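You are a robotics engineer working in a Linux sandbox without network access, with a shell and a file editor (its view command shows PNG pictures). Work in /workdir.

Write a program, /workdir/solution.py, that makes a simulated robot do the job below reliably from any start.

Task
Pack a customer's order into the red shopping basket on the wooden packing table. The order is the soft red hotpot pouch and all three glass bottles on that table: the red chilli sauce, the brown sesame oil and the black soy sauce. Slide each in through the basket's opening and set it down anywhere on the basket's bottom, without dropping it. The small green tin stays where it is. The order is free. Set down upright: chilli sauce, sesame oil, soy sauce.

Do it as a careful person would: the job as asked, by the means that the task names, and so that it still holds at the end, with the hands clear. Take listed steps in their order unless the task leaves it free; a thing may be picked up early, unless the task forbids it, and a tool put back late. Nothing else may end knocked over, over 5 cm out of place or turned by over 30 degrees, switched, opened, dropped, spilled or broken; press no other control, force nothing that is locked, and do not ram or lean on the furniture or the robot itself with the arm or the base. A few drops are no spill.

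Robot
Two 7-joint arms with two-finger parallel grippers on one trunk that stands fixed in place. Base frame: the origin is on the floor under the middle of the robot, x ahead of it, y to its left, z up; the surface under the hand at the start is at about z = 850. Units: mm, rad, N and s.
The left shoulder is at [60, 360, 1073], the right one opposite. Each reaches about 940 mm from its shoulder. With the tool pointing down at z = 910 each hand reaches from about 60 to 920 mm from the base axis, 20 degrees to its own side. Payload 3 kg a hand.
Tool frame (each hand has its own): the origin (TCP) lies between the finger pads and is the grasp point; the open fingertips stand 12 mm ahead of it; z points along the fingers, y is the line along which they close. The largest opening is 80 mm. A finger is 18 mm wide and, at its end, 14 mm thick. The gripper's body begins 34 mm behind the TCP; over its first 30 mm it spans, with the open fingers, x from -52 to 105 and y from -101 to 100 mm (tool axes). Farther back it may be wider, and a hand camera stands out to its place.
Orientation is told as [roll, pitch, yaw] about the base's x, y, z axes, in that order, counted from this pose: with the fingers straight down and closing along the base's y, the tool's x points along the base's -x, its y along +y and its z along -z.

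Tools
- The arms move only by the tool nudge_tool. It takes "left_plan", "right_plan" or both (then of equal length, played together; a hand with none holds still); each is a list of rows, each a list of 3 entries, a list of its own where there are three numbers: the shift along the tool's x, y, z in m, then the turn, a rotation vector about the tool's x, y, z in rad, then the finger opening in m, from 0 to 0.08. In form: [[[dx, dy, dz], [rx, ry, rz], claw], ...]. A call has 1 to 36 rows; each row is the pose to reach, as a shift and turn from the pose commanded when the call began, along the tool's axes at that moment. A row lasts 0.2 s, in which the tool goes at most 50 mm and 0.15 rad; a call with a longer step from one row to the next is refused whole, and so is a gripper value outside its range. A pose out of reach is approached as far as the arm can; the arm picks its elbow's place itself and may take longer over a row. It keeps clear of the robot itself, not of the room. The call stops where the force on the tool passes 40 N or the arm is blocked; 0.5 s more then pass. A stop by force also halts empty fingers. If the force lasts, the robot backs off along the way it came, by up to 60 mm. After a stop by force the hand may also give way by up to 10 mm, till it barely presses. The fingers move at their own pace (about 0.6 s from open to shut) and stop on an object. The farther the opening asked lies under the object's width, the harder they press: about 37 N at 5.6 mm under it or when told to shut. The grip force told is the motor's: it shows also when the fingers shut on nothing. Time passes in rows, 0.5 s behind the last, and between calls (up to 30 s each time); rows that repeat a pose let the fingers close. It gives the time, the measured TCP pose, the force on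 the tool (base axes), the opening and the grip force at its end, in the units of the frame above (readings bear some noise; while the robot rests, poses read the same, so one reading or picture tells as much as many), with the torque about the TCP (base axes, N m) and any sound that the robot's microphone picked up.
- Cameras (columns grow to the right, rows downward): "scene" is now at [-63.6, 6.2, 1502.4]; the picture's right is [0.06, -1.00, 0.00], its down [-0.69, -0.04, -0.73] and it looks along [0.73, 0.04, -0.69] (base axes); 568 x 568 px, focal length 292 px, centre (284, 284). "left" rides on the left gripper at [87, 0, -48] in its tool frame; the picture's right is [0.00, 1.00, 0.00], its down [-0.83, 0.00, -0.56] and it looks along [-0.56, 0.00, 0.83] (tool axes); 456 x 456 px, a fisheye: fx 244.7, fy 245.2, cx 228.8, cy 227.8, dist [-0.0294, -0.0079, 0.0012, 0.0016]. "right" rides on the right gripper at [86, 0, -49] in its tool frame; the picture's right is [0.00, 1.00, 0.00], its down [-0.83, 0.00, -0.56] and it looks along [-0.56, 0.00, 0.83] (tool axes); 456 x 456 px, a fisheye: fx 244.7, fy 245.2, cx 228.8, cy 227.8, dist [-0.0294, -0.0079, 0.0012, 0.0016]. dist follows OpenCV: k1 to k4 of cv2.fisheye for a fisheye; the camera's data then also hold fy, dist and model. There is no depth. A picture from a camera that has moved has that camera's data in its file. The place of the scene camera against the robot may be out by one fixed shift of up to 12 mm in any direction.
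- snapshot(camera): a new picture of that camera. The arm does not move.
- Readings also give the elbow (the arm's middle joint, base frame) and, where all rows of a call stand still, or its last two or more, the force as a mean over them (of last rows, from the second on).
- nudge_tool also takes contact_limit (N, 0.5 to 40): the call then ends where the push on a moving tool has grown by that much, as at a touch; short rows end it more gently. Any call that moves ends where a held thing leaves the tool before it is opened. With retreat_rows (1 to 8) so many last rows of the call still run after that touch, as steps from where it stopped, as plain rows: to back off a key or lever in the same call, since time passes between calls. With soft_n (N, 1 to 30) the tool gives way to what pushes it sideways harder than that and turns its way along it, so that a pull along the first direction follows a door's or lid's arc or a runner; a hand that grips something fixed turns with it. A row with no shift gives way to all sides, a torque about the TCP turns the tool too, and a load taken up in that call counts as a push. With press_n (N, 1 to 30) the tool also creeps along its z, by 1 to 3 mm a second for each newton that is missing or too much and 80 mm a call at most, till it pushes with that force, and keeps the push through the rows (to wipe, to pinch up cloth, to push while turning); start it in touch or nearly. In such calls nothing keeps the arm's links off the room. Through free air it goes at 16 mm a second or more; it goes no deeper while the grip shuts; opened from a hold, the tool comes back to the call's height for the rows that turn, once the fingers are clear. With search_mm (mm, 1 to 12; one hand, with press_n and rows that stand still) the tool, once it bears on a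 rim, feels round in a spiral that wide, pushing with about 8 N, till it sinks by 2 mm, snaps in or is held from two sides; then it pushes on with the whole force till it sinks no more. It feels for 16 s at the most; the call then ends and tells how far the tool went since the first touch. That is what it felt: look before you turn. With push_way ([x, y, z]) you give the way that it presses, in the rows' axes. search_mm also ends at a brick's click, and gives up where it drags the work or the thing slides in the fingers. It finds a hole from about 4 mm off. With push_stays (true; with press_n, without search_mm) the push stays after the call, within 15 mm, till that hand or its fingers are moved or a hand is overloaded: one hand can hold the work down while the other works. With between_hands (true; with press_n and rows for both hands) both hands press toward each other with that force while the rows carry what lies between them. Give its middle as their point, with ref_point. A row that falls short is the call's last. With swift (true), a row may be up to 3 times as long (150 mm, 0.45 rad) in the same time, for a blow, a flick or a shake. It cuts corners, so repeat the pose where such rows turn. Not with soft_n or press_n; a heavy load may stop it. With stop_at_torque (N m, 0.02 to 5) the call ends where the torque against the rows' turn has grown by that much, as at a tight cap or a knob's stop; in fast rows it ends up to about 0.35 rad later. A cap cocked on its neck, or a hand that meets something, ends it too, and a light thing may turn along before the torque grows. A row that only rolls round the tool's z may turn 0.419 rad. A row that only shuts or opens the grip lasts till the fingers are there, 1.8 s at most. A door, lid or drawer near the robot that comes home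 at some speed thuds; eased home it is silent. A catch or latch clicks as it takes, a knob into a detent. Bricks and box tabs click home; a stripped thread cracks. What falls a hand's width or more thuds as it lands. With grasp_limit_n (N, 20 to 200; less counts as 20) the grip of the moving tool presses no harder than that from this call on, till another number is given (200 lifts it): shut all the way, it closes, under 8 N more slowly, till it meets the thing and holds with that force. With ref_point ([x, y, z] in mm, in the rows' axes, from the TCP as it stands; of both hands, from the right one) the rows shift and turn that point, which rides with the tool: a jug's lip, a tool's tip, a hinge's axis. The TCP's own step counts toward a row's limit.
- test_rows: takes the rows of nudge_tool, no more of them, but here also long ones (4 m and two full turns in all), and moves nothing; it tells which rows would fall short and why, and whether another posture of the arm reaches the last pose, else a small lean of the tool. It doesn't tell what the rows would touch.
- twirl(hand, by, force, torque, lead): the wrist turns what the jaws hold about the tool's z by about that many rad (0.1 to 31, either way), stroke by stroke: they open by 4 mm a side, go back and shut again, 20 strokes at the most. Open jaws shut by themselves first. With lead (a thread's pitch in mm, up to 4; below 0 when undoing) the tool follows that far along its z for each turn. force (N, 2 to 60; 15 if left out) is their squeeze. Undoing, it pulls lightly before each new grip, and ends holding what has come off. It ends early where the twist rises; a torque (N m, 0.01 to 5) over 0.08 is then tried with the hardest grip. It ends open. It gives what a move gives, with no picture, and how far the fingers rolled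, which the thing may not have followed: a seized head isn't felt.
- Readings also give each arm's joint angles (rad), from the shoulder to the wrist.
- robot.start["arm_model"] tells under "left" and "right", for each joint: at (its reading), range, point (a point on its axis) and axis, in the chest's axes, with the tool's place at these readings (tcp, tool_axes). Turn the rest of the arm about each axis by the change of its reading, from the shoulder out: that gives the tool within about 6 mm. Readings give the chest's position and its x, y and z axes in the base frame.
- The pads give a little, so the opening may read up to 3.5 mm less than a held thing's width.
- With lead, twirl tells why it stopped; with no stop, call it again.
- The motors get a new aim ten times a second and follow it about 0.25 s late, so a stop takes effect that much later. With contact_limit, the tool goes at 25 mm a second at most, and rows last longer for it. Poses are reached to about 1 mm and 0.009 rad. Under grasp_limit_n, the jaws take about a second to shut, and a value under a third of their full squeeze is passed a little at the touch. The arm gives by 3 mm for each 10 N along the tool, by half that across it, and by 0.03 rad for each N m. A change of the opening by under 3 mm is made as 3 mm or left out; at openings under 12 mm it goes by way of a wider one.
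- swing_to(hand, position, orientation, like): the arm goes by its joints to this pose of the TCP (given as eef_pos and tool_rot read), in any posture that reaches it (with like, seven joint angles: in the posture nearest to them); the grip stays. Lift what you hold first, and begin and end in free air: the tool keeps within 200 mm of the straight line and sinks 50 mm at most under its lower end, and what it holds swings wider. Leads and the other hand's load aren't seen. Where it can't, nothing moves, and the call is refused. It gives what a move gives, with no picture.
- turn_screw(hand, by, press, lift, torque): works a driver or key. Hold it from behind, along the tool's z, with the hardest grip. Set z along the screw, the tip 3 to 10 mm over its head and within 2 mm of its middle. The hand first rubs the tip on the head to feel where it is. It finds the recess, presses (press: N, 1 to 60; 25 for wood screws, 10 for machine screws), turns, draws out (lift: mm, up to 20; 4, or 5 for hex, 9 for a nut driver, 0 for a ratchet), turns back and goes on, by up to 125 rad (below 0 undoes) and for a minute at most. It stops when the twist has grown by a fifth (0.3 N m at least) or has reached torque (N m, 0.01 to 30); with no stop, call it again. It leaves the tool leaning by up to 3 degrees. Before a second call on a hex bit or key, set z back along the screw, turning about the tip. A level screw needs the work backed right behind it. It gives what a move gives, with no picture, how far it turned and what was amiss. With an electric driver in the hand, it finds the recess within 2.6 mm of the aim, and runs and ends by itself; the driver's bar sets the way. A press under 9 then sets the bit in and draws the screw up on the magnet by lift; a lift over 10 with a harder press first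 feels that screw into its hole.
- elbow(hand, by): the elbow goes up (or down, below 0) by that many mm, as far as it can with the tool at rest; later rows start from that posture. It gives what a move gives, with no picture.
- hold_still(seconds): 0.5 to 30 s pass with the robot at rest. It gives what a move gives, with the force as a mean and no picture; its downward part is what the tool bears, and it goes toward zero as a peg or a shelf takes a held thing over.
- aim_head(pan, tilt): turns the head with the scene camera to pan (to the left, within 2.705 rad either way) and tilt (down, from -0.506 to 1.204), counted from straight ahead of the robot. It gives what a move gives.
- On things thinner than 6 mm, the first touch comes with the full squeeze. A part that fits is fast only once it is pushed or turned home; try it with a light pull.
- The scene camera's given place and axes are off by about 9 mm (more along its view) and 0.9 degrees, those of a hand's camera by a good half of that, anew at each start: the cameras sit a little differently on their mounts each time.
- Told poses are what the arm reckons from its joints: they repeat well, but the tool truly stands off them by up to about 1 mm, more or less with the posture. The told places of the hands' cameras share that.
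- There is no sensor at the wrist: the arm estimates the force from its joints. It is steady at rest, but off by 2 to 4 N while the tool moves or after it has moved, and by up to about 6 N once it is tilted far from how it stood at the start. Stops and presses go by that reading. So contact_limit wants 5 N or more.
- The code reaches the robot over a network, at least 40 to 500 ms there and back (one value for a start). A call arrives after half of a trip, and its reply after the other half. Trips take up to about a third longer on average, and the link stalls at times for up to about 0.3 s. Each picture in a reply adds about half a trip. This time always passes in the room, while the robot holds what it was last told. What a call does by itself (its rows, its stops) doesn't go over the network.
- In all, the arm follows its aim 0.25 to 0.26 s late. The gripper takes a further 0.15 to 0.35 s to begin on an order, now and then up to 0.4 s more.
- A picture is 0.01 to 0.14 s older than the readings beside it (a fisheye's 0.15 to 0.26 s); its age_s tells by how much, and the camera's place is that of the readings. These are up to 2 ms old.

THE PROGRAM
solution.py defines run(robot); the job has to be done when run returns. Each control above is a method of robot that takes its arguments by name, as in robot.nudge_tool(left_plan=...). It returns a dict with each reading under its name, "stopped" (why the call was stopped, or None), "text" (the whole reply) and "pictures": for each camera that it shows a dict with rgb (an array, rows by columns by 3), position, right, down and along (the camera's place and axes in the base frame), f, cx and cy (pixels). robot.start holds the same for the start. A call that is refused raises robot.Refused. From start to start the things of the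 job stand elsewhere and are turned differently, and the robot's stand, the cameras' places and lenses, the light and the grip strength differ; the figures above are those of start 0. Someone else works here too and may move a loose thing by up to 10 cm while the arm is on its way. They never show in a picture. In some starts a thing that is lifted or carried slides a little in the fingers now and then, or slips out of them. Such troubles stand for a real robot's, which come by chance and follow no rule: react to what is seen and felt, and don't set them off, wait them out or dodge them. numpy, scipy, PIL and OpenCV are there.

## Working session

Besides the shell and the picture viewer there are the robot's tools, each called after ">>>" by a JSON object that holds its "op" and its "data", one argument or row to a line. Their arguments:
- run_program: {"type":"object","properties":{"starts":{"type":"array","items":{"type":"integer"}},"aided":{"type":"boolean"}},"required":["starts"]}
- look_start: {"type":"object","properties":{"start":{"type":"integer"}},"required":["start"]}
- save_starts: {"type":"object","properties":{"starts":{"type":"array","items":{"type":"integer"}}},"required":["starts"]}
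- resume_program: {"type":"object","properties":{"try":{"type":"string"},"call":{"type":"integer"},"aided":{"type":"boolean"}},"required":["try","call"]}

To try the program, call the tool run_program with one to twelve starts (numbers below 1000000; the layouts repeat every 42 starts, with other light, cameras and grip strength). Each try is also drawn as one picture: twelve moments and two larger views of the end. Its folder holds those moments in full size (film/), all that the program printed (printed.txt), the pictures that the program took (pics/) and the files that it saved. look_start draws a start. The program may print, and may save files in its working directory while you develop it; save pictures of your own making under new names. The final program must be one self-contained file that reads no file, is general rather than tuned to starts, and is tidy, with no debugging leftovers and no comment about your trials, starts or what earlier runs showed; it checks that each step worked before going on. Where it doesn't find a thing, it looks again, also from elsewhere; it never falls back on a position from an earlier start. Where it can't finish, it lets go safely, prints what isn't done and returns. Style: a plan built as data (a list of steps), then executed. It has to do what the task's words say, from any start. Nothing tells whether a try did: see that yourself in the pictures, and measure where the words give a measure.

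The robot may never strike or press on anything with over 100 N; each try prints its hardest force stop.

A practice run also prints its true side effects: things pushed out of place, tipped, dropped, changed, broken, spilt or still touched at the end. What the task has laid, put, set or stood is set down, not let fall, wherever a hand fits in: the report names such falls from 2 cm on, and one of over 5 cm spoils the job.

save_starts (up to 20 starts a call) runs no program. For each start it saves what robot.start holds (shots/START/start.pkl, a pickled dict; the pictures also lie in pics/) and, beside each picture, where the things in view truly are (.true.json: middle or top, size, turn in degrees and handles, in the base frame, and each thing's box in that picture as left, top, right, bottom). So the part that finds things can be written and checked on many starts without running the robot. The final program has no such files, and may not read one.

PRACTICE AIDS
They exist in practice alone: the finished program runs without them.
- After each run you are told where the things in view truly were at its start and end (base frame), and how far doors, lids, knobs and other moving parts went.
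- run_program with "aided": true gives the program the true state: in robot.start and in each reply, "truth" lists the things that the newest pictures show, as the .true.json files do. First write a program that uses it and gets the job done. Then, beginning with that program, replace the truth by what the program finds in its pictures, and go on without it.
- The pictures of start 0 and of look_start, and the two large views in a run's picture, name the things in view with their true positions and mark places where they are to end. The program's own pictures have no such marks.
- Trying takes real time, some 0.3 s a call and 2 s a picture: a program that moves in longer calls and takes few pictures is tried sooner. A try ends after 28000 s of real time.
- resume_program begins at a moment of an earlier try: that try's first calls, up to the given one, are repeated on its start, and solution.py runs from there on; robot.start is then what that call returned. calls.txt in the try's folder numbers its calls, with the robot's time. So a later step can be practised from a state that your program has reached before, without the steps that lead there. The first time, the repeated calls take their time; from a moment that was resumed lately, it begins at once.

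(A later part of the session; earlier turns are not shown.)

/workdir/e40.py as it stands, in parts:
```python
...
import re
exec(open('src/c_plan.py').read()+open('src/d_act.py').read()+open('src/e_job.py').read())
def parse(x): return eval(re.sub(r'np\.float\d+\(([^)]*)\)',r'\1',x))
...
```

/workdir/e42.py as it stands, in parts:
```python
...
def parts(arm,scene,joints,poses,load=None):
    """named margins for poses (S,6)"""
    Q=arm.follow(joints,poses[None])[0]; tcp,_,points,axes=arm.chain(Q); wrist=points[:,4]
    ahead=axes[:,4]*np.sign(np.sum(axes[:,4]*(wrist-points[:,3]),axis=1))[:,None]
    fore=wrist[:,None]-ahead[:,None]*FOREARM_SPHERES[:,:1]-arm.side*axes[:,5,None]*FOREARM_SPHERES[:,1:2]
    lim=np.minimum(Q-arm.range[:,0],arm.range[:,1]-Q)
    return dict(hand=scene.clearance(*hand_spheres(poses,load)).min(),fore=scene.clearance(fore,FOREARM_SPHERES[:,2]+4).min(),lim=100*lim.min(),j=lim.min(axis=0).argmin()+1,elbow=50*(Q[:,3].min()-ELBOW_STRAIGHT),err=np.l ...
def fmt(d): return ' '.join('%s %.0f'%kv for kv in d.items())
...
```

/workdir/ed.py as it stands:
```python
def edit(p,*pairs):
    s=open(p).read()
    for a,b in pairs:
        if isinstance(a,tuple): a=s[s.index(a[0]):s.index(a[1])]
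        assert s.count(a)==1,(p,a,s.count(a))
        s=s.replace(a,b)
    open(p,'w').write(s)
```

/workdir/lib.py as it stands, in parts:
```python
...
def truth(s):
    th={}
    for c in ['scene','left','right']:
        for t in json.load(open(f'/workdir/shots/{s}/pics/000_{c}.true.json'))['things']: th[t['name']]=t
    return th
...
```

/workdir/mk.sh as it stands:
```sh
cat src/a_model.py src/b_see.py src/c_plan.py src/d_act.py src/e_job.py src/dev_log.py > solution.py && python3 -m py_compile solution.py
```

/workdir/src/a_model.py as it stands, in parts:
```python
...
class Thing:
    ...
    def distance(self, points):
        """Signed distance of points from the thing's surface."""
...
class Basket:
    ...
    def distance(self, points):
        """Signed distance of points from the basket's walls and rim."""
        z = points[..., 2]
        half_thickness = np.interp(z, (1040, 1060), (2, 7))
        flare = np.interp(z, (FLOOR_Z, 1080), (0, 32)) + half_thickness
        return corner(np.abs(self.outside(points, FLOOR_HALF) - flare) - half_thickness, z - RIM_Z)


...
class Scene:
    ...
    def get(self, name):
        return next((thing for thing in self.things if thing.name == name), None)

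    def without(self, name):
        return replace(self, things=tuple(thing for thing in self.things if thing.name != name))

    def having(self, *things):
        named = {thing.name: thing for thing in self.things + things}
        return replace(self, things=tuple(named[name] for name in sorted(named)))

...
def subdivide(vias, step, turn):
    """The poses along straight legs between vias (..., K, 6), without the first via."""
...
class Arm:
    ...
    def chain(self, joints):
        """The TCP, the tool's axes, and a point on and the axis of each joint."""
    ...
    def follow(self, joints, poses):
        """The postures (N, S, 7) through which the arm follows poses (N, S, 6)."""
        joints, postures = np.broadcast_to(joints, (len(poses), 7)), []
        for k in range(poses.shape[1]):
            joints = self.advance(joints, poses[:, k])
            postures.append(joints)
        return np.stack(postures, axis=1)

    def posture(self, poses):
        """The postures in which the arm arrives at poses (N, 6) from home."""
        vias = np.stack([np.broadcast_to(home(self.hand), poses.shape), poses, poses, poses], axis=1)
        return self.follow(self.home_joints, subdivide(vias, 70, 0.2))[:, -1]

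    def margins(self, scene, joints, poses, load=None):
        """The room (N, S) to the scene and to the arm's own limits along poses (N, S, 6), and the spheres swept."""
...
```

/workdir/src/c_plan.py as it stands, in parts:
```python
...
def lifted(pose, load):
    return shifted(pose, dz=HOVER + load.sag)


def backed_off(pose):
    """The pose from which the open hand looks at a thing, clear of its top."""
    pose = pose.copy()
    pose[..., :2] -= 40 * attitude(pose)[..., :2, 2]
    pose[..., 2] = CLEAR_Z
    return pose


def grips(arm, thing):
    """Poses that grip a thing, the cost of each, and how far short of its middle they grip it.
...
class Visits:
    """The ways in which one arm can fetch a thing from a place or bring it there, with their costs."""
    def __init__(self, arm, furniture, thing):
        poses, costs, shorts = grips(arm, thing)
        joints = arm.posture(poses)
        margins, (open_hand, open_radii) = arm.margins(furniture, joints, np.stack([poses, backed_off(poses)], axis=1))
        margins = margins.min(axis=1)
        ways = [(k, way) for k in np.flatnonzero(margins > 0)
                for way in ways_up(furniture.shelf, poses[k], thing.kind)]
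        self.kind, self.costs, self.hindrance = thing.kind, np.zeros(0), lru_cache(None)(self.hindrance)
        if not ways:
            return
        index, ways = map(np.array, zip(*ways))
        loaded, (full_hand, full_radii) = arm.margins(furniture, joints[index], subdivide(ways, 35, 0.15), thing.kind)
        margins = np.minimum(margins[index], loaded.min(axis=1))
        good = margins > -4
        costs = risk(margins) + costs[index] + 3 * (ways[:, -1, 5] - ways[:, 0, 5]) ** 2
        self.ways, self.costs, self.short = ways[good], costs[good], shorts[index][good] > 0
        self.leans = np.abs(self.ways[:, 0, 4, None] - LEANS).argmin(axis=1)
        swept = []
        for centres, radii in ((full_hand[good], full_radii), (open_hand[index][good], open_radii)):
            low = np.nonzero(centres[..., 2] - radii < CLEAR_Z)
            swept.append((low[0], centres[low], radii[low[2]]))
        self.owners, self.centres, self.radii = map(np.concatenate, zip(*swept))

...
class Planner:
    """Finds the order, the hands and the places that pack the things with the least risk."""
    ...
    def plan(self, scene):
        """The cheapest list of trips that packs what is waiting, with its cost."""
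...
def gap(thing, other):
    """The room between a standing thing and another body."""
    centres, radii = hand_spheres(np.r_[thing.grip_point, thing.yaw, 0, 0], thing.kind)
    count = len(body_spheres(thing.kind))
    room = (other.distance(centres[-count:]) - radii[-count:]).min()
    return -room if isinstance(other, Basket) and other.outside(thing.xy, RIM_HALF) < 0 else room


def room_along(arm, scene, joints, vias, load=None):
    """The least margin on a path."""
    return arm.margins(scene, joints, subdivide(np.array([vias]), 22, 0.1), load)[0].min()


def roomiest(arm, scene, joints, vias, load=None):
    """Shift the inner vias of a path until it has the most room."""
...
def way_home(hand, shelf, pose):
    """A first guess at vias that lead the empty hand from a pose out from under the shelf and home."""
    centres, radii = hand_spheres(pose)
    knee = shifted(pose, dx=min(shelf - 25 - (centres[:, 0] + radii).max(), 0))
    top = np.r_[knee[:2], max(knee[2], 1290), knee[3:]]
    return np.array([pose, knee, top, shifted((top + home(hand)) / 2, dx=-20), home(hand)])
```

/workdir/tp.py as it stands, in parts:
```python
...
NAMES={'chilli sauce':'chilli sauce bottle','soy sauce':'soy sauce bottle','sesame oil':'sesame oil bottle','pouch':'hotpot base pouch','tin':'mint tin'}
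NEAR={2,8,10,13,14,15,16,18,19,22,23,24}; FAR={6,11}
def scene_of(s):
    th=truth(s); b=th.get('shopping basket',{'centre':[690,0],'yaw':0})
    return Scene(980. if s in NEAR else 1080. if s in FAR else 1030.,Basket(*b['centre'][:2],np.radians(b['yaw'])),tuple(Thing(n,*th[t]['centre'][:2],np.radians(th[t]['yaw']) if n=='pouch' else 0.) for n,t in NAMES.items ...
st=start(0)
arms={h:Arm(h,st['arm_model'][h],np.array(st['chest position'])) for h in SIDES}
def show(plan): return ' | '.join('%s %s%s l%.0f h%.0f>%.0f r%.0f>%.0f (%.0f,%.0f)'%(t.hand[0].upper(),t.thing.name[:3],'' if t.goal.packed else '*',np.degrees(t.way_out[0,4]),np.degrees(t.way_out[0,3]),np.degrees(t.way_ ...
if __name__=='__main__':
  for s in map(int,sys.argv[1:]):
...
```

```bash
cd /workdir && cat > e44.py <<'EOF'
from tp import *
SC={**pickle.load(open('scenes0.pkl','rb')),**pickle.load(open('scenes1.pkl','rb'))}
def surveyed(s):
    sc=eval(SC[s]); return replace(sc,back=980.) if s==2 else sc
def moved(sc,rng):
    for _ in range(200):
        t=sc.things[rng.integers(5)]
        if t.name=='tin': continue
        a,d=rng.uniform(0,6.28),rng.uniform(40,100); m=replace(t,x=t.x+d*np.cos(a),y=t.y+d*np.sin(a))
        if sc.back-565<m.x<sc.back-(90 if t.name=='pouch' else 45) and all(gap(m,o)>8 for o in sc.without(t.name).things+(sc.basket,)): return sc.having(m),m
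def simulate(sc,verbose=False):
    setbacks=[]; total=0; low=99; first=None; done=[]
    for rounds in range(10):
        c,trips=Planner(arms,sc,setbacks).plan(sc); first=c if first is None else first
        if not trips: break
        for t in trips:
            arm=arms[t.hand]; others=sc.without(t.thing.name)
            v=roomiest(arm,sc,arm.home_joints,way_home(t.hand,sc.shelf,backed_off(t.way_out[0]))[::-1]); m=room_along(arm,sc,arm.home_joints,v)
            if m<0: setbacks.append((t.hand,t.thing)); done.append('A%.0f'%m); break
            q=arm.follow(arm.home_joints,subdivide(v[None],22,.1))[0,-1]
            vias=[lifted(t.way_out[0],t.thing.kind),*t.way_out[2:],(t.way_out[-1]+t.way_in[-1])/2,*t.way_in[:0:-1]]
            r=roomiest(arm,others,q,vias,t.thing.kind); m2=room_along(arm,others,q,[*r,t.way_in[0]],t.thing.kind)
            if m2<-2: setbacks.append((t.hand,t.goal)); done.append('R%.0f'%m2); break
            m3=room_along(arm,others,q,[v[-1],t.way_out[0]])
            if m3<-2: setbacks.append((t.hand,t.thing)); done.append('G%.0f'%m3); break
            sc=sc.having(t.goal); total+=1; low=min(low,m,m2,m3); done.append(show([t])+' [%.0f %.0f %.0f]'%(m,m2,m3)+(' short' if np.linalg.norm(t.way_out[0,:3]-t.thing.grip_point)>1 else ''))
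        else:
            if not sc.waiting: break
    return 'cost %.1f trips %d low %.0f setbacks %d left %s'%(first,total,low,len(setbacks),[t.name for t in sc.waiting])+('\n    '+'\n    '.join(done) if verbose else '')
if __name__=='__main__':
    verbose=sys.argv[1]=='v'
    for s in map(int,sys.argv[2:]):
        t0=time.time(); sc=surveyed(s); r=simulate(sc,verbose); print(s,'back %.0f'%sc.back,'%.0fs'%(time.time()-t0),r,flush=True)
EOF
(python3 e44.py v 34 > o0.txt 2>&1 & python3 e44.py v 40 > o1.txt 2>&1; wait); cat o0.txt o1.txt
```

```text
Traceback (most recent call last):
  File "/workdir/e44.py", line 33, in <module>
    t0=time.time(); sc=surveyed(s); r=simulate(sc,verbose); print(s,'back %.0f'%sc.back,'%.0fs'%(time.time()-t0),r,flush=True)
                                      ~~~~~~~~^^^^^^^^^^^^
  File "/workdir/e44.py", line 14, in simulate
    c,trips=Planner(arms,sc,setbacks).plan(sc); first=c if first is None else first
            ~~~~~~~~~~~~~~~~~~~~~~~~~~~~~~^^^^
  File "<string>", line 536, in plan
  File "<string>", line 520, in routes
  File "<string>", line 520, in <genexpr>
  File "<string>", line 497, in trip
  File "<string>", line 486, in visits
  File "<string>", line 438, in __init__
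  File "<string>", line 405, in grips
TypeError: '>' not supported between instances of 'float' and 'set'
Traceback (most recent call last):
  File "/workdir/e44.py", line 33, in <module>
    t0=time.time(); sc=surveyed(s); r=simulate(sc,verbose); print(s,'back %.0f'%sc.back,'%.0fs'%(time.time()-t0),r,flush=True)
                                      ~~~~~~~~^^^^^^^^^^^^
  File "/workdir/e44.py", line 14, in simulate
    c,trips=Planner(arms,sc,setbacks).plan(sc); first=c if first is None else first
            ~~~~~~~~~~~~~~~~~~~~~~~~~~~~~~^^^^
  File "<string>", line 536, in plan
  File "<string>", line 520, in routes
  File "<string>", line 520, in <genexpr>
  File "<string>", line 497, in trip
  File "<string>", line 486, in visits
  File "<string>", line 438, in __init__
  File "<string>", line 405, in grips
TypeError: '>' not supported between instances of 'float' and 'set'
```

```bash
cd /workdir && sed -i 's/NEAR={2/NEARS={2/; s/; FAR={6,11}/; FARS={6,11}/; s/if s in NEAR else/if s in NEARS else/; s/if s in FAR else/if s in FARS else/' tp.py && (python3 e44.py v 34 > o0.txt 2>&1 & python3 e44.py v 40 > o1.txt 2>&1; wait); cat o0.txt o1.txt
```

```text
34 back 1030 8s cost 69.1 trips 4 low 17 setbacks 0 left ['soy sauce']
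    R chi l28 h37>-6 (607,-416) [28 18 27]
    R pou l36 h1>-11 (752,-251) [23 21 26]
    L ses* l28 h-9>-34 (640,-30) [27 26 27]
    R ses l20 h15>-11 (545,-323) [28 17 19]
40 back 1030 12s cost 15.2 trips 5 low 16 setbacks 0 left []
    R ses l51 h36>-39 (824,-240) [27 21 27]
    R chi l51 h41>-38 (744,-236) [27 18 20]
    L soy l44 h-12>-35 (749,-124) [26 17 28]
    L pou* l51 h3>0 (530,270) [23 21 16] short
    L pou l36 h0>-48 (615,-174) [23 21 26]
```

```bash
cd /workdir && cat > e45.py <<'EOF'
from e44 import *
from e42 import parts,fmt
sc=surveyed(34); print(sc); print({k:(v['centre'],v.get('yaw')) for k,v in truth(34).items() if 'centre' in v})
t=sc.get('soy sauce'); fur=replace(sc,things=())
arm=arms['left']; P,c,sh=grips(arm,t); J=arm.posture(P); print(arm.distance(t.grip_point),arm.points[0])
m=arm.margins(fur,J,np.stack([P,backed_off(P)],1))[0]
for k in np.argsort(-m.min(axis=1))[:12]:
    d,Q=parts(arm,fur,J[k],np.array([P[k],P[k],P[k]])); print(' ',np.degrees(P[k,3:]).round(),sh[k],m[k],fmt(d),Q[-1])
V=Visits(arm,fur,t); print(len(V.costs),np.sort(V.costs)[:5])
print(arm.range.T)
EOF
python3 e45.py; ls runs/019_start34 runs/019_start34/film runs/020* runs/021*
```

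```text
Scene(back=1030.0, basket=Basket(x=675.3847891291, y=-302.48424482344626, yaw=0.5924398363012116), things=(Thing(name='chilli sauce', x=562.4464428368856, y=24.94413500801187, yaw=0.0, packed=False), Thing(name='pouch', x=807.4023363551817, y=51.788916011160126, yaw=0.018643328166136282, packed=False), Thing(name='sesame oil', x=700.0015385525825, y=260.55663426827937, yaw=0.0, packed=False), Thing(name='soy sauce', x=994.6109607076851, y=294.9923072370877, yaw=0.0, packed=False), Thing(name='tin', x=627.6941992048731, y=351.34885989045677, yaw=0.0, packed=False)))
{'chilli sauce bottle': ([564.0, 24.0, 975.0], -91.0), 'sesame oil bottle': ([702.0, 260.0, 968.0], 175.0), 'hotpot base pouch': ([808.0, 50.0, 985.0], 0.0), 'soy sauce bottle': ([998.0, 295.0, 975.0], 22.0), 'shopping basket left handle': ([542.0, -393.0, 1084.0], None), 'shopping basket': ([677.0, -304.0, 965.0], 34.0), 'shopping basket right handle': ([811.0, -213.0, 1084.0], None), 'mint tin': ([628.0, 350.0, 883.0], 0.0), 'small noodle carton': ([900.0, 210.0, 1470.0], -86.0), 'small dark soy carton': ([900.0, -350.0, 1470.0], -91.0), 'small cooking wine carton': ([900.0, 490.0, 1470.0], -89.0)}
936.979119047939 [  60.   360.1 1073.1]
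  [26. 63.  0.] 0 [-0.86  0.68] hand 17 fore 145 lim 14 j 4 elbow -11 err 12 [ 0.06  1.2   0.15  0.51 -1.09  0.67 -2.01]
  [-19.  57.   0.] 0 [ 0.12 -7.56] hand 21 fore 129 lim 1 j 7 elbow -0 err 1 [-0.02  1.24  0.26  0.47  0.16  0.51 -3.63]
  [-19.  51.   0.] 0 [ 7.09 -8.33] hand 19 fore 116 lim 7 j 7 elbow -1 err 16 [-0.05  1.12  0.27  0.64  0.08  0.55 -3.57]
  [26. 57.  0.] 0 [ -3.1  -13.18] hand 17 fore 128 lim 30 j 4 elbow -3 err 38 [ 0.1   1.24  0.09  0.4  -0.82  0.75 -2.2 ]
  [26. 57.  0.] 5 [-16.05 -19.56] hand 22 fore 135 lim 4 j 4 elbow -16 err 18 [ 0.13  1.28  0.05  0.33 -0.78  0.77 -2.23]
  [11. 51.  0.] 0 [-11.74 -21.74] hand 18 fore 137 lim 6 j 4 elbow -15 err 17 [ 0.09  1.37  0.06  0.17 -0.38  0.77 -2.73]
  [-19.  63.   0.] 5 [-16.1  -23.22] hand 26 fore 131 lim -16 j 7 elbow 15 err 0 [-0.08  1.11  0.34  0.77  0.29  0.25 -3.81]
  [-4. 44.  0.] 5 [ -1.03 -30.83] hand 10 fore 122 lim 17 j 4 elbow -10 err 17 [ 0.05  1.28  0.12  0.27 -0.13  0.82 -3.13]
  [-34.  51.   0.] 5 [-31.7 -25.1] hand 11 fore 79 lim -33 j 7 elbow -19 err 69 [-0.    1.44  0.2   0.1   0.31  0.97 -3.86]
  [-4. 63.  0.] 5 [ 16.67 -35.12] hand 35 fore 190 lim 63 j 2 elbow 17 err 0 [-0.03  1.09  0.18  0.8  -0.35  0.16 -2.94]
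  [-34.  57.   0.] 0 [-41.28 -47.02] hand 10 fore 89 lim -41 j 7 elbow -23 err 32 [-0.04  1.26  0.29  0.38  0.41  0.72 -4.01]
  [-4. 57.  0.] 5 [ 13.33 -47.73] hand 35 fore 168 lim 63 j 2 elbow 13 err 0 [-0.02  1.1   0.19  0.74 -0.28  0.32 -3.02]
0 []
[[-2.86 -1.73 -2.86  0.1  -2.86 -0.58 -3.65]
 [ 2.86  1.73  2.86  3.04  2.86  3.12  2.08]]
runs/019_start34:
calls.txt
film
film.png
pics
printed.txt
solution.py

runs/019_start34/film:
00_0s.png
01_17s.png
02_39s.png
03_56s.png
04_96s.png
05_127s.png
06_166s.png
07_211s.png
08_252s.png
09_301s.png
10_374s.png
11_437s.png

runs/021_start34:
calls.txt
film
film.png
log.pkl
out.txt
pics
printed.txt
solution.pyls: cannot access 'runs/020*': No such file or directory
```

```bash
cd /workdir && cat > e45.py <<'EOF'
from e44 import *
from e42 import parts,fmt
sc=surveyed(34)
t=sc.get('soy sauce'); fur=replace(sc,things=())
arm=arms['left']; P,c,sh=grips(arm,t); J=arm.posture(P)
m=arm.margins(fur,J,np.stack([P,backed_off(P)],1))[0]
for k in np.argsort(-m[:,0])[:12]:
    d,Q=parts(arm,fur,J[k],np.array([P[k],P[k],P[k]])); print(' ',np.degrees(P[k,3:]).round(),sh[k],m[k],fmt(d),Q[-1])
    B=backed_off(P[k]); path=subdivide(np.array([P[k],B]),8,1)
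    d,Q=parts(arm,fur,J[k],path); print('      back',fmt(d),Q[-1], 'wrist',arm.chain(Q[-1:])[2][0,4])
EOF
python3 e45.py; cat runs/021_start34/printed.txt; grep -v '^[0-9]* snap' runs/021_start34/out.txt | tail -20 | cut -c1-220
```

```text
  [-4. 63.  0.] 5 [ 16.67 -35.12] hand 35 fore 190 lim 63 j 2 elbow 17 err 0 [-0.03  1.09  0.18  0.8  -0.35  0.16 -2.94]
      back hand 39 fore 129 lim 67 j 2 elbow 19 err 0 [-0.06  0.82  0.16  1.13 -0.37  0.11 -2.88] wrist [ 733.18  335.83 1168.27]
  [-4. 57.  0.] 5 [ 13.33 -47.73] hand 35 fore 168 lim 63 j 2 elbow 13 err 0 [-0.02  1.1   0.19  0.74 -0.28  0.32 -3.02]
      back hand 17 fore 107 lim 64 j 7 elbow 16 err 0 [-0.06  0.82  0.19  1.07 -0.29  0.27 -2.98] wrist [ 736.88  327.47 1190.  ]
  [-4. 63.  0.] 0 [  12.13 -359.47] hand 30 fore 190 lim 58 j 2 elbow 12 err 0 [-0.02  1.14  0.19  0.71 -0.34  0.2  -2.97]
      back hand 34 fore 128 lim 63 j 2 elbow 15 err 0 [-0.06  0.84  0.17  1.09 -0.37  0.12 -2.89] wrist [ 737.99  334.54 1168.04]
  [11. 63.  0.] 5 [ 11.47 -65.57] hand 31 fore 160 lim 59 j 4 elbow 11 err 0 [ 0.01  1.11  0.13  0.7  -0.91  0.36 -2.25]
      back hand 34 fore 93 lim 65 j 4 elbow 14 err 0 [ 0.    0.82  0.1   1.03 -0.97  0.33 -2.14] wrist [ 738.36  320.43 1201.57]
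  [11. 57.  0.] 5 [   7.16 -446.2 ] hand 31 fore 150 lim 51 j 4 elbow 7 err 0 [ 0.02  1.14  0.16  0.61 -0.71  0.49 -2.46]
      back hand 15 fore 84 lim 58 j 4 elbow 11 err 0 [ 0.    0.84  0.14  0.97 -0.76  0.44 -2.36] wrist [ 741.18  308.72 1210.37]
  [-19.  51.   0.] 0 [ 7.09 -8.33] hand 19 fore 116 lim 7 j 7 elbow -1 err 16 [-0.05  1.12  0.27  0.64  0.08  0.55 -3.57]
      back hand -8 fore 54 lim 8 j 7 elbow -0 err 10 [-0.08  0.93  0.25  0.81  0.13  0.57 -3.57] wrist [ 753.66  339.19 1218.12]
  [-4. 57.  0.] 0 [   6.95 -687.84] hand 30 fore 168 lim 50 j 4 elbow 7 err 0 [-0.01  1.17  0.19  0.6  -0.27  0.38 -3.04]
      back hand 15 fore 107 lim 59 j 4 elbow 11 err 0 [-0.05  0.85  0.19  1.02 -0.29  0.29 -2.98] wrist [ 741.77  326.5  1189.92]
  [11. 63.  0.] 0 [   6.27 -471.75] hand 26 fore 164 lim 49 j 4 elbow 6 err 0 [ 0.01  1.17  0.15  0.59 -0.86  0.39 -2.32]
      back hand 29 fore 94 lim 56 j 4 elbow 10 err 0 [ 0.    0.85  0.11  0.99 -0.95  0.34 -2.17] wrist [ 742.56  319.73 1199.58]
  [-19.  51.   0.] 5 [   5.81 -142.28] hand 23 fore 115 lim 7 j 7 elbow -4 err 6 [-0.03  1.15  0.23  0.58  0.12  0.58 -3.58]
      back hand -8 fore 52 lim 5 j 7 elbow 1 err 2 [-0.08  0.89  0.23  0.88  0.17  0.54 -3.59] wrist [ 748.85  338.99 1218.77]
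  [11. 51.  0.] 5 [   4.32 -181.57] hand 23 fore 135 lim 24 j 4 elbow -6 err 7 [ 0.05  1.15  0.11  0.56 -0.51  0.61 -2.6 ]
      back hand -8 fore 70 lim 36 j 4 elbow -0 err 3 [ 0.    0.9   0.19  0.85 -0.62  0.6  -2.52] wrist [ 747.33  298.83 1224.62]
  [-4. 51.  0.] 0 [   3.92 -520.25] hand 18 fore 147 lim 20 j 4 elbow -8 err 8 [ 0.02  1.18  0.16  0.54 -0.19  0.55 -3.09]
      back hand -8 fore 85 lim -6 j 4 elbow -21 err 5 [ 0.06  1.35  0.25  0.04 -0.26  0.86 -3.14] wrist [ 747.98  312.68 1211.94]
  [-4. 51.  0.] 5 [   2.  -695.4] hand 23 fore 146 lim 37 j 4 elbow 0 err 1 [ 0.02  1.21  0.18  0.47 -0.21  0.58 -3.09]
      back hand -8 fore 84 lim 51 j 4 elbow 7 err 0 [-0.04  0.86  0.19  0.95 -0.24  0.46 -3.03] wrist [ 743.96  322.09 1212.34]
Looking again: the right arm was stopped: stopped in row 5 (right hand): the arm was blocked (hand on something outside); the commanded pose is now the measured one.
Not done: the soy sauce is not in the basket.
185 nudge r [523.6, -428.3, 1322.9] F [-0.8, 1.2, 0.5] gap 58.0 0.0 q [-0.19 -0.56  0.05  2.15 -0.04  1.02 -3.02] 392.4 
186 nudge r [498.6, -499.2, 1372.4] F [0.8, 1.9, 0.6] gap 58.0 0.0 q [-0.21 -0.55 -0.07  2.01 -0.05  1.15 -3.11] 393.7 
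188 nudge l [611.9, 438.1, 1281.6] F [0.2, 0.2, -2.4] gap 57.8 0.1 q [-0.19 -0.4   0.04  2.32 -0.22  0.33 -2.86] 396.0 
190 nudge l [400.8, 398.9, 1374.7] F [0.7, 1.7, -0.4] gap 57.8 0.0 q [ 0.01 -0.82 -0.08  2.14 -0.04  1.39 -3.2 ] 398.8 
192 nudge l [461.3, 238.7, 1373.9] F [-0.3, -0.5, 0.3] gap 57.8 0.0 q [-0.04 -0.66  0.28  2.05 -0.03  1.25 -2.74] 401.2 
194 nudge l [610.2, 128.4, 1271.8] F [-0.4, 0.4, -1.5] gap 57.8 0.0 q [ 0.06 -0.29  0.32  2.23 -0.08  0.29 -2.94] 404.3 
196 nudge l [559.4, -41.3, 1374.2] F [0.0, -0.6, -1.2] gap 57.8 0.0 q [ 0.24 -0.02  0.46  1.51 -0.1   1.08 -2.95] 406.7 
198 nudge l [399.9, 109.9, 1374.2] F [0.9, -0.1, -0.5] gap 57.8 0.0 q [ 0.15 -0.61  0.39  1.94  0.01  1.39 -2.63] 409.4 
200 nudge l [502.0, 499.6, 1375.1] F [-0.1, -0.1, -1.4] gap 57.8 0.2 q [-0.04 -0.54 -0.18  1.99 -0.14  1.17 -3.05] 413.2 
201 swing l [499.4, 500.6, 1371.9] F [0.6, 0.6, -0.6] gap 57.8 0.0 q [-0.25 -0.54 -0.04  2.01 -0.03  1.15 -3.13] 414.4 
203 nudge r [609.1, -439.3, 1280.3] F [0.7, -0.2, -1.4] gap 58.0 0.0 q [-0.27 -0.41  0.11  2.34 -0.16  0.32 -2.89] 416.9 
205 nudge r [398.3, -398.6, 1371.5] F [1.0, 1.4, -0.9] gap 58.0 0.0 q [-0.05 -0.83 -0.04  2.15  0.    1.38 -3.23] 419.7 
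207 nudge r [459.5, -239.0, 1371.5] F [-0.4, 1.6, -1.2] gap 58.0 0.2 q [-0.11 -0.69  0.32  2.06  0.02  1.24 -2.77] 422.0 
209 nudge r [610.7, -129.9, 1270.2] F [-0.8, 0.5, -0.2] gap 58.0 0.1 q [-0.03 -0.3   0.4   2.24 -0.02  0.28 -2.97] 425.0 
211 nudge r [560.1, 40.5, 1372.1] F [1.5, 1.3, -0.8] gap 58.0 0.1 q [ 0.14 -0.02  0.55  1.52 -0.1   1.07 -2.94] 427.5 
213 nudge r [399.9, -109.3, 1371.2] F [1.9, 1.8, 1.0] gap 58.0 0.1 q [ 0.08 -0.64  0.43  1.96  0.05  1.37 -2.65] 430.2 
215 nudge r [498.5, -499.5, 1371.7] F [1.3, 0.8, -1.2] gap 58.0 0.1 q [-0.12 -0.56 -0.13  2.02 -0.1   1.15 -3.07] 434.0 
SURVEY Scene(back=np.float64(1030.0), basket=Basket(x=np.float64(675.3847891291), y=np.float64(-302.48424482344626), yaw=np.float64(0.5924398363012116)), things=(Thing(name='chilli sauce', x=np.float64(607.325847031947),
PLAN []
FINAL Scene(back=np.float64(1030.0), basket=Basket(x=np.float64(675.3847891291), y=np.float64(-302.48424482344626), yaw=np.float64(0.5924398363012116)), things=(Thing(name='chilli sauce', x=np.float64(607.325847031947), 
```

```bash
cd /workdir && python3 - <<'EOF'
from ed import edit
edit('src/c_plan.py',("""        margins, (open_hand, open_radii) = arm.margins(furniture, joints, np.stack([poses, backed_off(poses)], axis=1))
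""","""        retreats = subdivide(np.stack([poses, poses, backed_off(poses)], axis=1), 25, 1)
        margins, (open_hand, open_radii) = arm.margins(furniture, joints, retreats)
"""))
EOF
(python3 e44.py v 34 > o0.txt 2>&1 & python3 e44.py v 40 > o1.txt 2>&1; wait); cat o0.txt o1.txt
```

```text
34 back 1030 10s cost 14.9 trips 5 low 15 setbacks 0 left []
    R chi l28 h37>6 (806,-282) [28 18 27]
    R ses l57 h59>-27 (740,-327) [25 15 27]
    R pou l36 h1>-56 (582,-365) [23 18 26]
    L soy* l63 h-4>-19 (640,-30) [22 21 18] short
    R soy l28 h30>-1 (744,-189) [28 18 23]
40 back 1030 10s cost 12.9 trips 4 low 13 setbacks 0 left []
    R ses l51 h36>-39 (824,-240) [27 21 27]
    R chi l51 h41>-38 (744,-236) [27 18 20]
    L soy l44 h-12>-35 (749,-124) [26 17 28]
    L pou l57 h3>-48 r-18>0 (615,-174) [23 20 13]
```

```bash
cd /workdir && (python3 e44.py v $(seq 0 2 41) > o0.txt 2>&1 & python3 e44.py v $(seq 1 2 41) > o1.txt 2>&1; wait); cat o0.txt o1.txt | grep -E '^[0-9]|Error' | sort -n; grep -h -E 'short|l63' o0.txt o1.txt
```

```text
0 back 1030 12s cost 19.3 trips 7 low 17 setbacks 0 left []
1 back 1030 10s cost 10.7 trips 4 low 13 setbacks 0 left []
2 back 980 10s cost 11.5 trips 4 low 14 setbacks 0 left []
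3 back 1030 11s cost 13.8 trips 5 low 7 setbacks 0 left []
4 back 1032 12s cost 15.7 trips 5 low 9 setbacks 0 left []
5 back 1030 13s cost 11.5 trips 4 low 9 setbacks 0 left []
6 back 1080 10s cost 12.2 trips 4 low 14 setbacks 0 left []
7 back 1030 13s cost 15.8 trips 6 low 9 setbacks 0 left []
8 back 980 12s cost 12.5 trips 5 low 15 setbacks 0 left []
9 back 1032 11s cost 14.7 trips 4 low 14 setbacks 0 left []
10 back 980 11s cost 10.3 trips 4 low 13 setbacks 0 left []
11 back 1080 11s cost 13.7 trips 5 low 9 setbacks 0 left []
12 back 1030 12s cost 16.1 trips 7 low 17 setbacks 0 left []
13 back 980 13s cost 12.5 trips 5 low 15 setbacks 1 left []
14 back 980 14s cost 10.8 trips 4 low 13 setbacks 0 left []
15 back 980 9s cost 9.6 trips 4 low 18 setbacks 0 left []
16 back 980 10s cost 12.9 trips 4 low 8 setbacks 0 left []
17 back 1030 8s cost 11.6 trips 4 low 8 setbacks 0 left []
18 back 980 9s cost 15.3 trips 4 low 11 setbacks 0 left []
19 back 1080 7s cost 11.7 trips 5 low 14 setbacks 0 left []
20 back 1030 11s cost 9.8 trips 4 low 16 setbacks 0 left []
21 back 1030 10s cost 11.1 trips 4 low 14 setbacks 0 left []
22 back 980 13s cost 10.5 trips 4 low 14 setbacks 0 left []
23 back 978 10s cost 9.9 trips 4 low 14 setbacks 0 left []
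24 back 980 9s cost 10.8 trips 4 low 17 setbacks 0 left []
25 back 1030 9s cost 22.7 trips 5 low 4 setbacks 0 left []
26 back 1030 11s cost 9.3 trips 4 low 18 setbacks 0 left []
27 back 1030 13s cost 13.6 trips 4 low 12 setbacks 0 left []
28 back 1082 11s cost 11.3 trips 5 low 18 setbacks 0 left []
29 back 1030 10s cost 9.4 trips 4 low 17 setbacks 0 left []
30 back 980 12s cost 12.3 trips 4 low 9 setbacks 0 left []
31 back 982 11s cost 13.6 trips 4 low 9 setbacks 0 left []
32 back 1032 8s cost 13.9 trips 5 low 14 setbacks 0 left []
33 back 1030 11s cost 12.2 trips 4 low 5 setbacks 0 left []
34 back 1030 10s cost 14.9 trips 5 low 15 setbacks 0 left []
35 back 1030 11s cost 10.7 trips 4 low 12 setbacks 0 left []
36 back 1028 12s cost 16.3 trips 6 low 9 setbacks 0 left []
37 back 1032 10s cost 10.3 trips 4 low 13 setbacks 0 left []
38 back 1080 11s cost 12.7 trips 5 low 13 setbacks 0 left []
39 back 1030 9s cost 10.9 trips 4 low 10 setbacks 0 left []
40 back 1030 10s cost 12.9 trips 4 low 13 setbacks 0 left []
41 back 1080 9s cost 10.2 trips 4 low 18 setbacks 0 left []
    R chi l63 h46>-6 (842,-240) [26 17 27]
    L soy* l63 h-4>-19 (640,-30) [22 21 18] short
```

```bash
cd /workdir && sh mk.sh
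```

```text
(no output)
```

>>> {"op": "run_program", "data": {
  "starts": [34,40,76,82,118,124]
}}

```text
start 34: the program ran to its end; ended at 422 s after 204 calls; force stops 0; side effects: none; picture: runs/022_start34/film.png
truly, at the start (base frame, mm): chilli sauce bottle middle [564.0, 24.0, 975.0], turned -91.0 degrees; basket top [677.0, -304.0, 854.0], turned 34.0 degrees; sesame oil bottle middle [702.0, 260.0, 968.0], turned 175.0 degrees; hotpot base pouch middle [808.0, 50.0, 985.0], turned 0.0 degrees; soy sauce bottle middle [998.0, 295.0, 975.0], turned 22.0 degrees; shopping basket left handle middle [542.0, -393.0, 1084.0], turned to 90.0 degrees (shut 90.0, open -12.0); shopping basket middle [677.0, -304.0, 965.0], turned 34.0 degrees; shopping basket right handle middle [811.0, -213.0, 1084.0], turned to 90.0 degrees (shut 90.0, open -12.0); mint tin middle [628.0, 350.0, 883.0], turned 0.0 degrees; small noodle carton middle [900.0, 210.0, 1470.0], turned -86.0 degrees; small dark soy carton middle [900.0, -350.0, 1470.0], turned -91.0 degrees; small cooking wine carton middle [900.0, 490.0, 1470.0], turned -89.0 degrees
truly, at the end (base frame, mm): chilli sauce bottle middle [808.0, -281.0, 979.0], turned -122.0 degrees; basket top [677.0, -304.0, 854.0], turned 34.0 degrees; sesame oil bottle middle [739.0, -328.0, 971.0], turned 88.0 degrees; hotpot base pouch middle [586.0, -358.0, 988.0]; soy sauce bottle middle [745.0, -191.0, 979.0], turned -24.0 degrees; shopping basket left handle middle [542.0, -393.0, 1084.0], turned to 90.0 degrees (shut 90.0, open -12.0); small cooking wine carton middle [900.0, 490.0, 1470.0], turned -89.0 degrees; small dark soy carton middle [900.0, -350.0, 1470.0], turned -91.0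 degrees
truly, parts that move: shopping basket left handle turns from 90 (shut) to -12 (open) degrees: 90 at the start, 90 to 90 on the way, 90 at the end; shopping basket right handle turns from 90 (shut) to -12 (open) degrees: 90 at the start, 90 to 90 on the way, 90 at the end; packing table third bay top drawer slides from 0 (shut) to 336 (open) mm: 0 at the start, 0 to 0 on the way, 0 at the end

start 40: the program ran to its end; ended at 439 s after 213 calls; force stops 0; side effects: none; picture: runs/022_start40/film.png
truly, at the start (base frame, mm): chilli sauce bottle middle [680.0, 184.0, 975.0], turned 180.0 degrees; basket top [707.0, -178.0, 854.0], turned 177.0 degrees; sesame oil bottle middle [577.0, 269.0, 968.0], turned -96.0 degrees; hotpot base pouch middle [949.0, 50.0, 985.0], turned 0.0 degrees; soy sauce bottle middle [856.0, 192.0, 975.0], turned -155.0 degrees; shopping basket right handle middle [545.0, -171.0, 1084.0], turned to 90.0 degrees (shut 90.0, open -12.0); shopping basket middle [707.0, -178.0, 965.0], turned 177.0 degrees; mint tin middle [769.0, 350.0, 883.0], turned 0.0 degrees; shopping basket left handle middle [869.0, -187.0, 1084.0], turned to 90.0 degrees (shut 90.0, open -12.0)
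truly, at the end (base frame, mm): chilli sauce bottle middle [823.0, -241.0, 979.0], turned 99.0 degrees; basket top [707.0, -178.0, 854.0], turned 177.0 degrees; sesame oil bottle middle [589.0, -116.0, 971.0], turned -143.0 degrees; hotpot base pouch middle [622.0, -219.0, 988.0]; soy sauce bottle middle [749.0, -124.0, 979.0], turned -179.0 degrees; small cooking wine carton middle [900.0, 490.0, 1470.0], turned -89.0 degrees; small dark soy carton middle [900.0, -350.0, 1470.0], turned -91.0 degrees; shopping basket right handle middle [545.0, -171.0, 1084.0], turned to 90.0 degrees (shut 90.0, open -12.0)
truly, parts that move: shopping basket right handle turns from 90 (shut) to -12 (open) degrees: 90 at the start, 90 to 90 on the way, 90 at the end; shopping basket left handle turns from 90 (shut) to -12 (open) degrees: 90 at the start, 90 to 90 on the way, 90 at the end; packing table third bay top drawer slides from 0 (shut) to 336 (open) mm: 0 at the start, 0 to 0 on the way, 0 at the end

start 76: the program ran to its end; ended at 385 s after 203 calls; force stops 0; side effects: none; picture: runs/022_start76/film.png
truly, at the start (base frame, mm): chilli sauce bottle middle [564.0, 24.0, 975.0], turned -91.0 degrees; basket top [677.0, -304.0, 854.0], turned 34.0 degrees; sesame oil bottle middle [702.0, 260.0, 968.0], turned 175.0 degrees; hotpot base pouch middle [808.0, 50.0, 985.0], turned 0.0 degrees; soy sauce bottle middle [998.0, 295.0, 975.0], turned 22.0 degrees; shopping basket left handle middle [542.0, -393.0, 1084.0], turned to 90.0 degrees (shut 90.0, open -12.0); shopping basket middle [677.0, -304.0, 965.0], turned 34.0 degrees; shopping basket right handle middle [811.0, -213.0, 1084.0], turned to 90.0 degrees (shut 90.0, open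 -12.0); mint tin middle [628.0, 350.0, 883.0], turned 0.0 degrees; small noodle carton middle [900.0, 210.0, 1470.0], turned -86.0 degrees; packing table third bay top drawer middle [596.0, -271.0, 706.0], slid to 0.0 (shut 0.0, open 336.0)
truly, at the end (base frame, mm): chilli sauce bottle middle [808.0, -283.0, 979.0], turned -122.0 degrees; sesame oil bottle middle [740.0, -328.0, 971.0], turned 89.0 degrees; hotpot base pouch middle [582.0, -359.0, 988.0]; soy sauce bottle middle [747.0, -191.0, 979.0], turned -24.0 degrees; shopping basket left handle middle [542.0, -393.0, 1084.0], turned to 90.0 degrees (shut 90.0, open -12.0); small cooking wine carton middle [900.0, 490.0, 1470.0], turned -89.0 degrees; small dark soy carton middle [900.0, -350.0, 1470.0], turned -91.0 degrees
truly, parts that move: shopping basket left handle turns from 90 (shut) to -12 (open) degrees: 90 at the start, 90 to 90 on the way, 90 at the end; shopping basket right handle turns from 90 (shut) to -12 (open) degrees: 90 at the start, 90 to 90 on the way, 90 at the end; packing table third bay top drawer slides from 0 (shut) to 336 (open) mm: 0 at the start, 0 to 0 on the way, 0 at the end

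start 82: the program ran to its end; ended at 522 s after 276 calls; force stops 0; side effects: none; picture: runs/022_start82/film.png
truly, at the start (base frame, mm): chilli sauce bottle middle [680.0, 184.0, 975.0], turned 180.0 degrees; basket top [707.0, -178.0, 854.0], turned 177.0 degrees; sesame oil bottle middle [577.0, 269.0, 968.0], turned -96.0 degrees; hotpot base pouch middle [949.0, 50.0, 985.0], turned 0.0 degrees; soy sauce bottle middle [856.0, 192.0, 975.0], turned -155.0 degrees; shopping basket right handle middle [545.0, -171.0, 1084.0], turned to 90.0 degrees (shut 90.0, open -12.0); shopping basket middle [707.0, -178.0, 965.0], turned 177.0 degrees; shopping basket left handle middle [869.0, -187.0, 1084.0], turned to 90.0 degrees (shut 90.0, open -12.0); small dark soy carton middle [900.0, -350.0, 1470.0], turned -91.0 degrees; small vinegar carton middle [900.0, -70.0, 1470.0], turned -91.0 degrees
truly, at the end (base frame, mm): chilli sauce bottle middle [826.0, -243.0, 979.0], turned 99.0 degrees; basket top [707.0, -178.0, 854.0], turned 177.0 degrees; sesame oil bottle middle [592.0, -121.0, 972.0], turned -128.0 degrees; hotpot base pouch middle [641.0, -215.0, 988.0]; soy sauce bottle middle [750.0, -129.0, 979.0], turned 166.0 degrees; small cooking wine carton middle [900.0, 490.0, 1470.0], turned -89.0 degrees; small dark soy carton middle [900.0, -350.0, 1470.0], turned -91.0 degrees; shopping basket right handle middle [545.0, -171.0, 1084.0], turned to 90.0 degrees (shut 90.0, open -12.0)
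truly, parts that move: shopping basket right handle turns from 90 (shut) to -12 (open) degrees: 90 at the start, 90 to 90 on the way, 90 at the end; shopping basket left handle turns from 90 (shut) to -12 (open) degrees: 90 at the start, 90 to 90 on the way, 90 at the end; packing table third bay top drawer slides from 0 (shut) to 336 (open) mm: 0 at the start, 0 to 0 on the way, 0 at the end
Looking again: the soy sauce is not seen where it was.

start 118: the program ran to its end; ended at 447 s after 204 calls; force stops 0; side effects: none; picture: runs/022_start118/film.png
truly, at the start (base frame, mm): chilli sauce bottle middle [564.0, 24.0, 975.0], turned -91.0 degrees; basket top [677.0, -304.0, 854.0], turned 34.0 degrees; sesame oil bottle middle [702.0, 260.0, 968.0], turned 175.0 degrees; hotpot base pouch middle [808.0, 50.0, 985.0], turned 0.0 degrees; soy sauce bottle middle [998.0, 295.0, 975.0], turned 22.0 degrees; shopping basket left handle middle [542.0, -393.0, 1084.0], turned to 90.0 degrees (shut 90.0, open -12.0); shopping basket middle [677.0, -304.0, 965.0], turned 34.0 degrees; shopping basket right handle middle [811.0, -213.0, 1084.0], turned to 90.0 degrees (shut 90.0, open -12.0); mint tin middle [628.0, 350.0, 883.0], turned 0.0 degrees
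truly, at the end (base frame, mm): chilli sauce bottle middle [809.0, -283.0, 979.0], turned -122.0 degrees; sesame oil bottle middle [741.0, -328.0, 971.0], turned 88.0 degrees; hotpot base pouch middle [593.0, -367.0, 988.0]; soy sauce bottle middle [748.0, -190.0, 979.0], turned -24.0 degrees; shopping basket left handle middle [542.0, -393.0, 1084.0], turned to 90.0 degrees (shut 90.0, open -12.0); small cooking wine carton middle [900.0, 490.0, 1470.0], turned -89.0 degrees; small dark soy carton middle [900.0, -350.0, 1470.0], turned -91.0 degrees
truly, parts that move: shopping basket left handle turns from 90 (shut) to -12 (open) degrees: 90 at the start, 90 to 90 on the way, 90 at the end; shopping basket right handle turns from 90 (shut) to -12 (open) degrees: 90 at the start, 90 to 90 on the way, 90 at the end; packing table third bay top drawer slides from 0 (shut) to 336 (open) mm: 0 at the start, 0 to 0 on the way, 0 at the end

start 124: the program ran to its end; ended at 400 s after 214 calls; force stops 0; side effects: none; picture: runs/022_start124/film.png
truly, at the start (base frame, mm): chilli sauce bottle middle [680.0, 184.0, 975.0], turned 180.0 degrees; basket top [707.0, -178.0, 854.0], turned 177.0 degrees; sesame oil bottle middle [577.0, 269.0, 968.0], turned -96.0 degrees; hotpot base pouch middle [949.0, 50.0, 985.0], turned 0.0 degrees; soy sauce bottle middle [856.0, 192.0, 975.0], turned -155.0 degrees; shopping basket right handle middle [545.0, -171.0, 1084.0], turned to 90.0 degrees (shut 90.0, open -12.0); shopping basket middle [707.0, -178.0, 965.0], turned 177.0 degrees; shopping basket left handle middle [869.0, -187.0, 1084.0], turned to 90.0 degrees (shut 90.0, open -12.0); mint tin middle [769.0, 350.0, 883.0], turned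 0.0 degrees; small noodle carton middle [900.0, 210.0, 1470.0], turned -86.0 degrees; small dark soy carton middle [900.0, -350.0, 1470.0], turned -91.0 degrees
truly, at the end (base frame, mm): chilli sauce bottle middle [825.0, -240.0, 979.0], turned 99.0 degrees; basket top [707.0, -178.0, 854.0], turned 177.0 degrees; sesame oil bottle middle [590.0, -118.0, 971.0], turned -143.0 degrees; hotpot base pouch middle [618.0, -209.0, 987.0]; soy sauce bottle middle [749.0, -127.0, 979.0], turned -179.0 degrees; small cooking wine carton middle [900.0, 490.0, 1470.0], turned -89.0 degrees; small dark soy carton middle [900.0, -350.0, 1470.0], turned -91.0 degrees; shopping basket right handle middle [545.0, -171.0, 1084.0], turned to 90.0 degrees (shut 90.0, open -12.0)
truly, parts that move: shopping basket right handle turns from 90 (shut) to -12 (open) degrees: 90 at the start, 90 to 90 on the way, 90 at the end; shopping basket left handle turns from 90 (shut) to -12 (open) degrees: 90 at the start, 90 to 90 on the way, 90 at the end; packing table third bay top drawer slides from 0 (shut) to 336 (open) mm: 0 at the start, 0 to 0 on the way, 0 at the end
```

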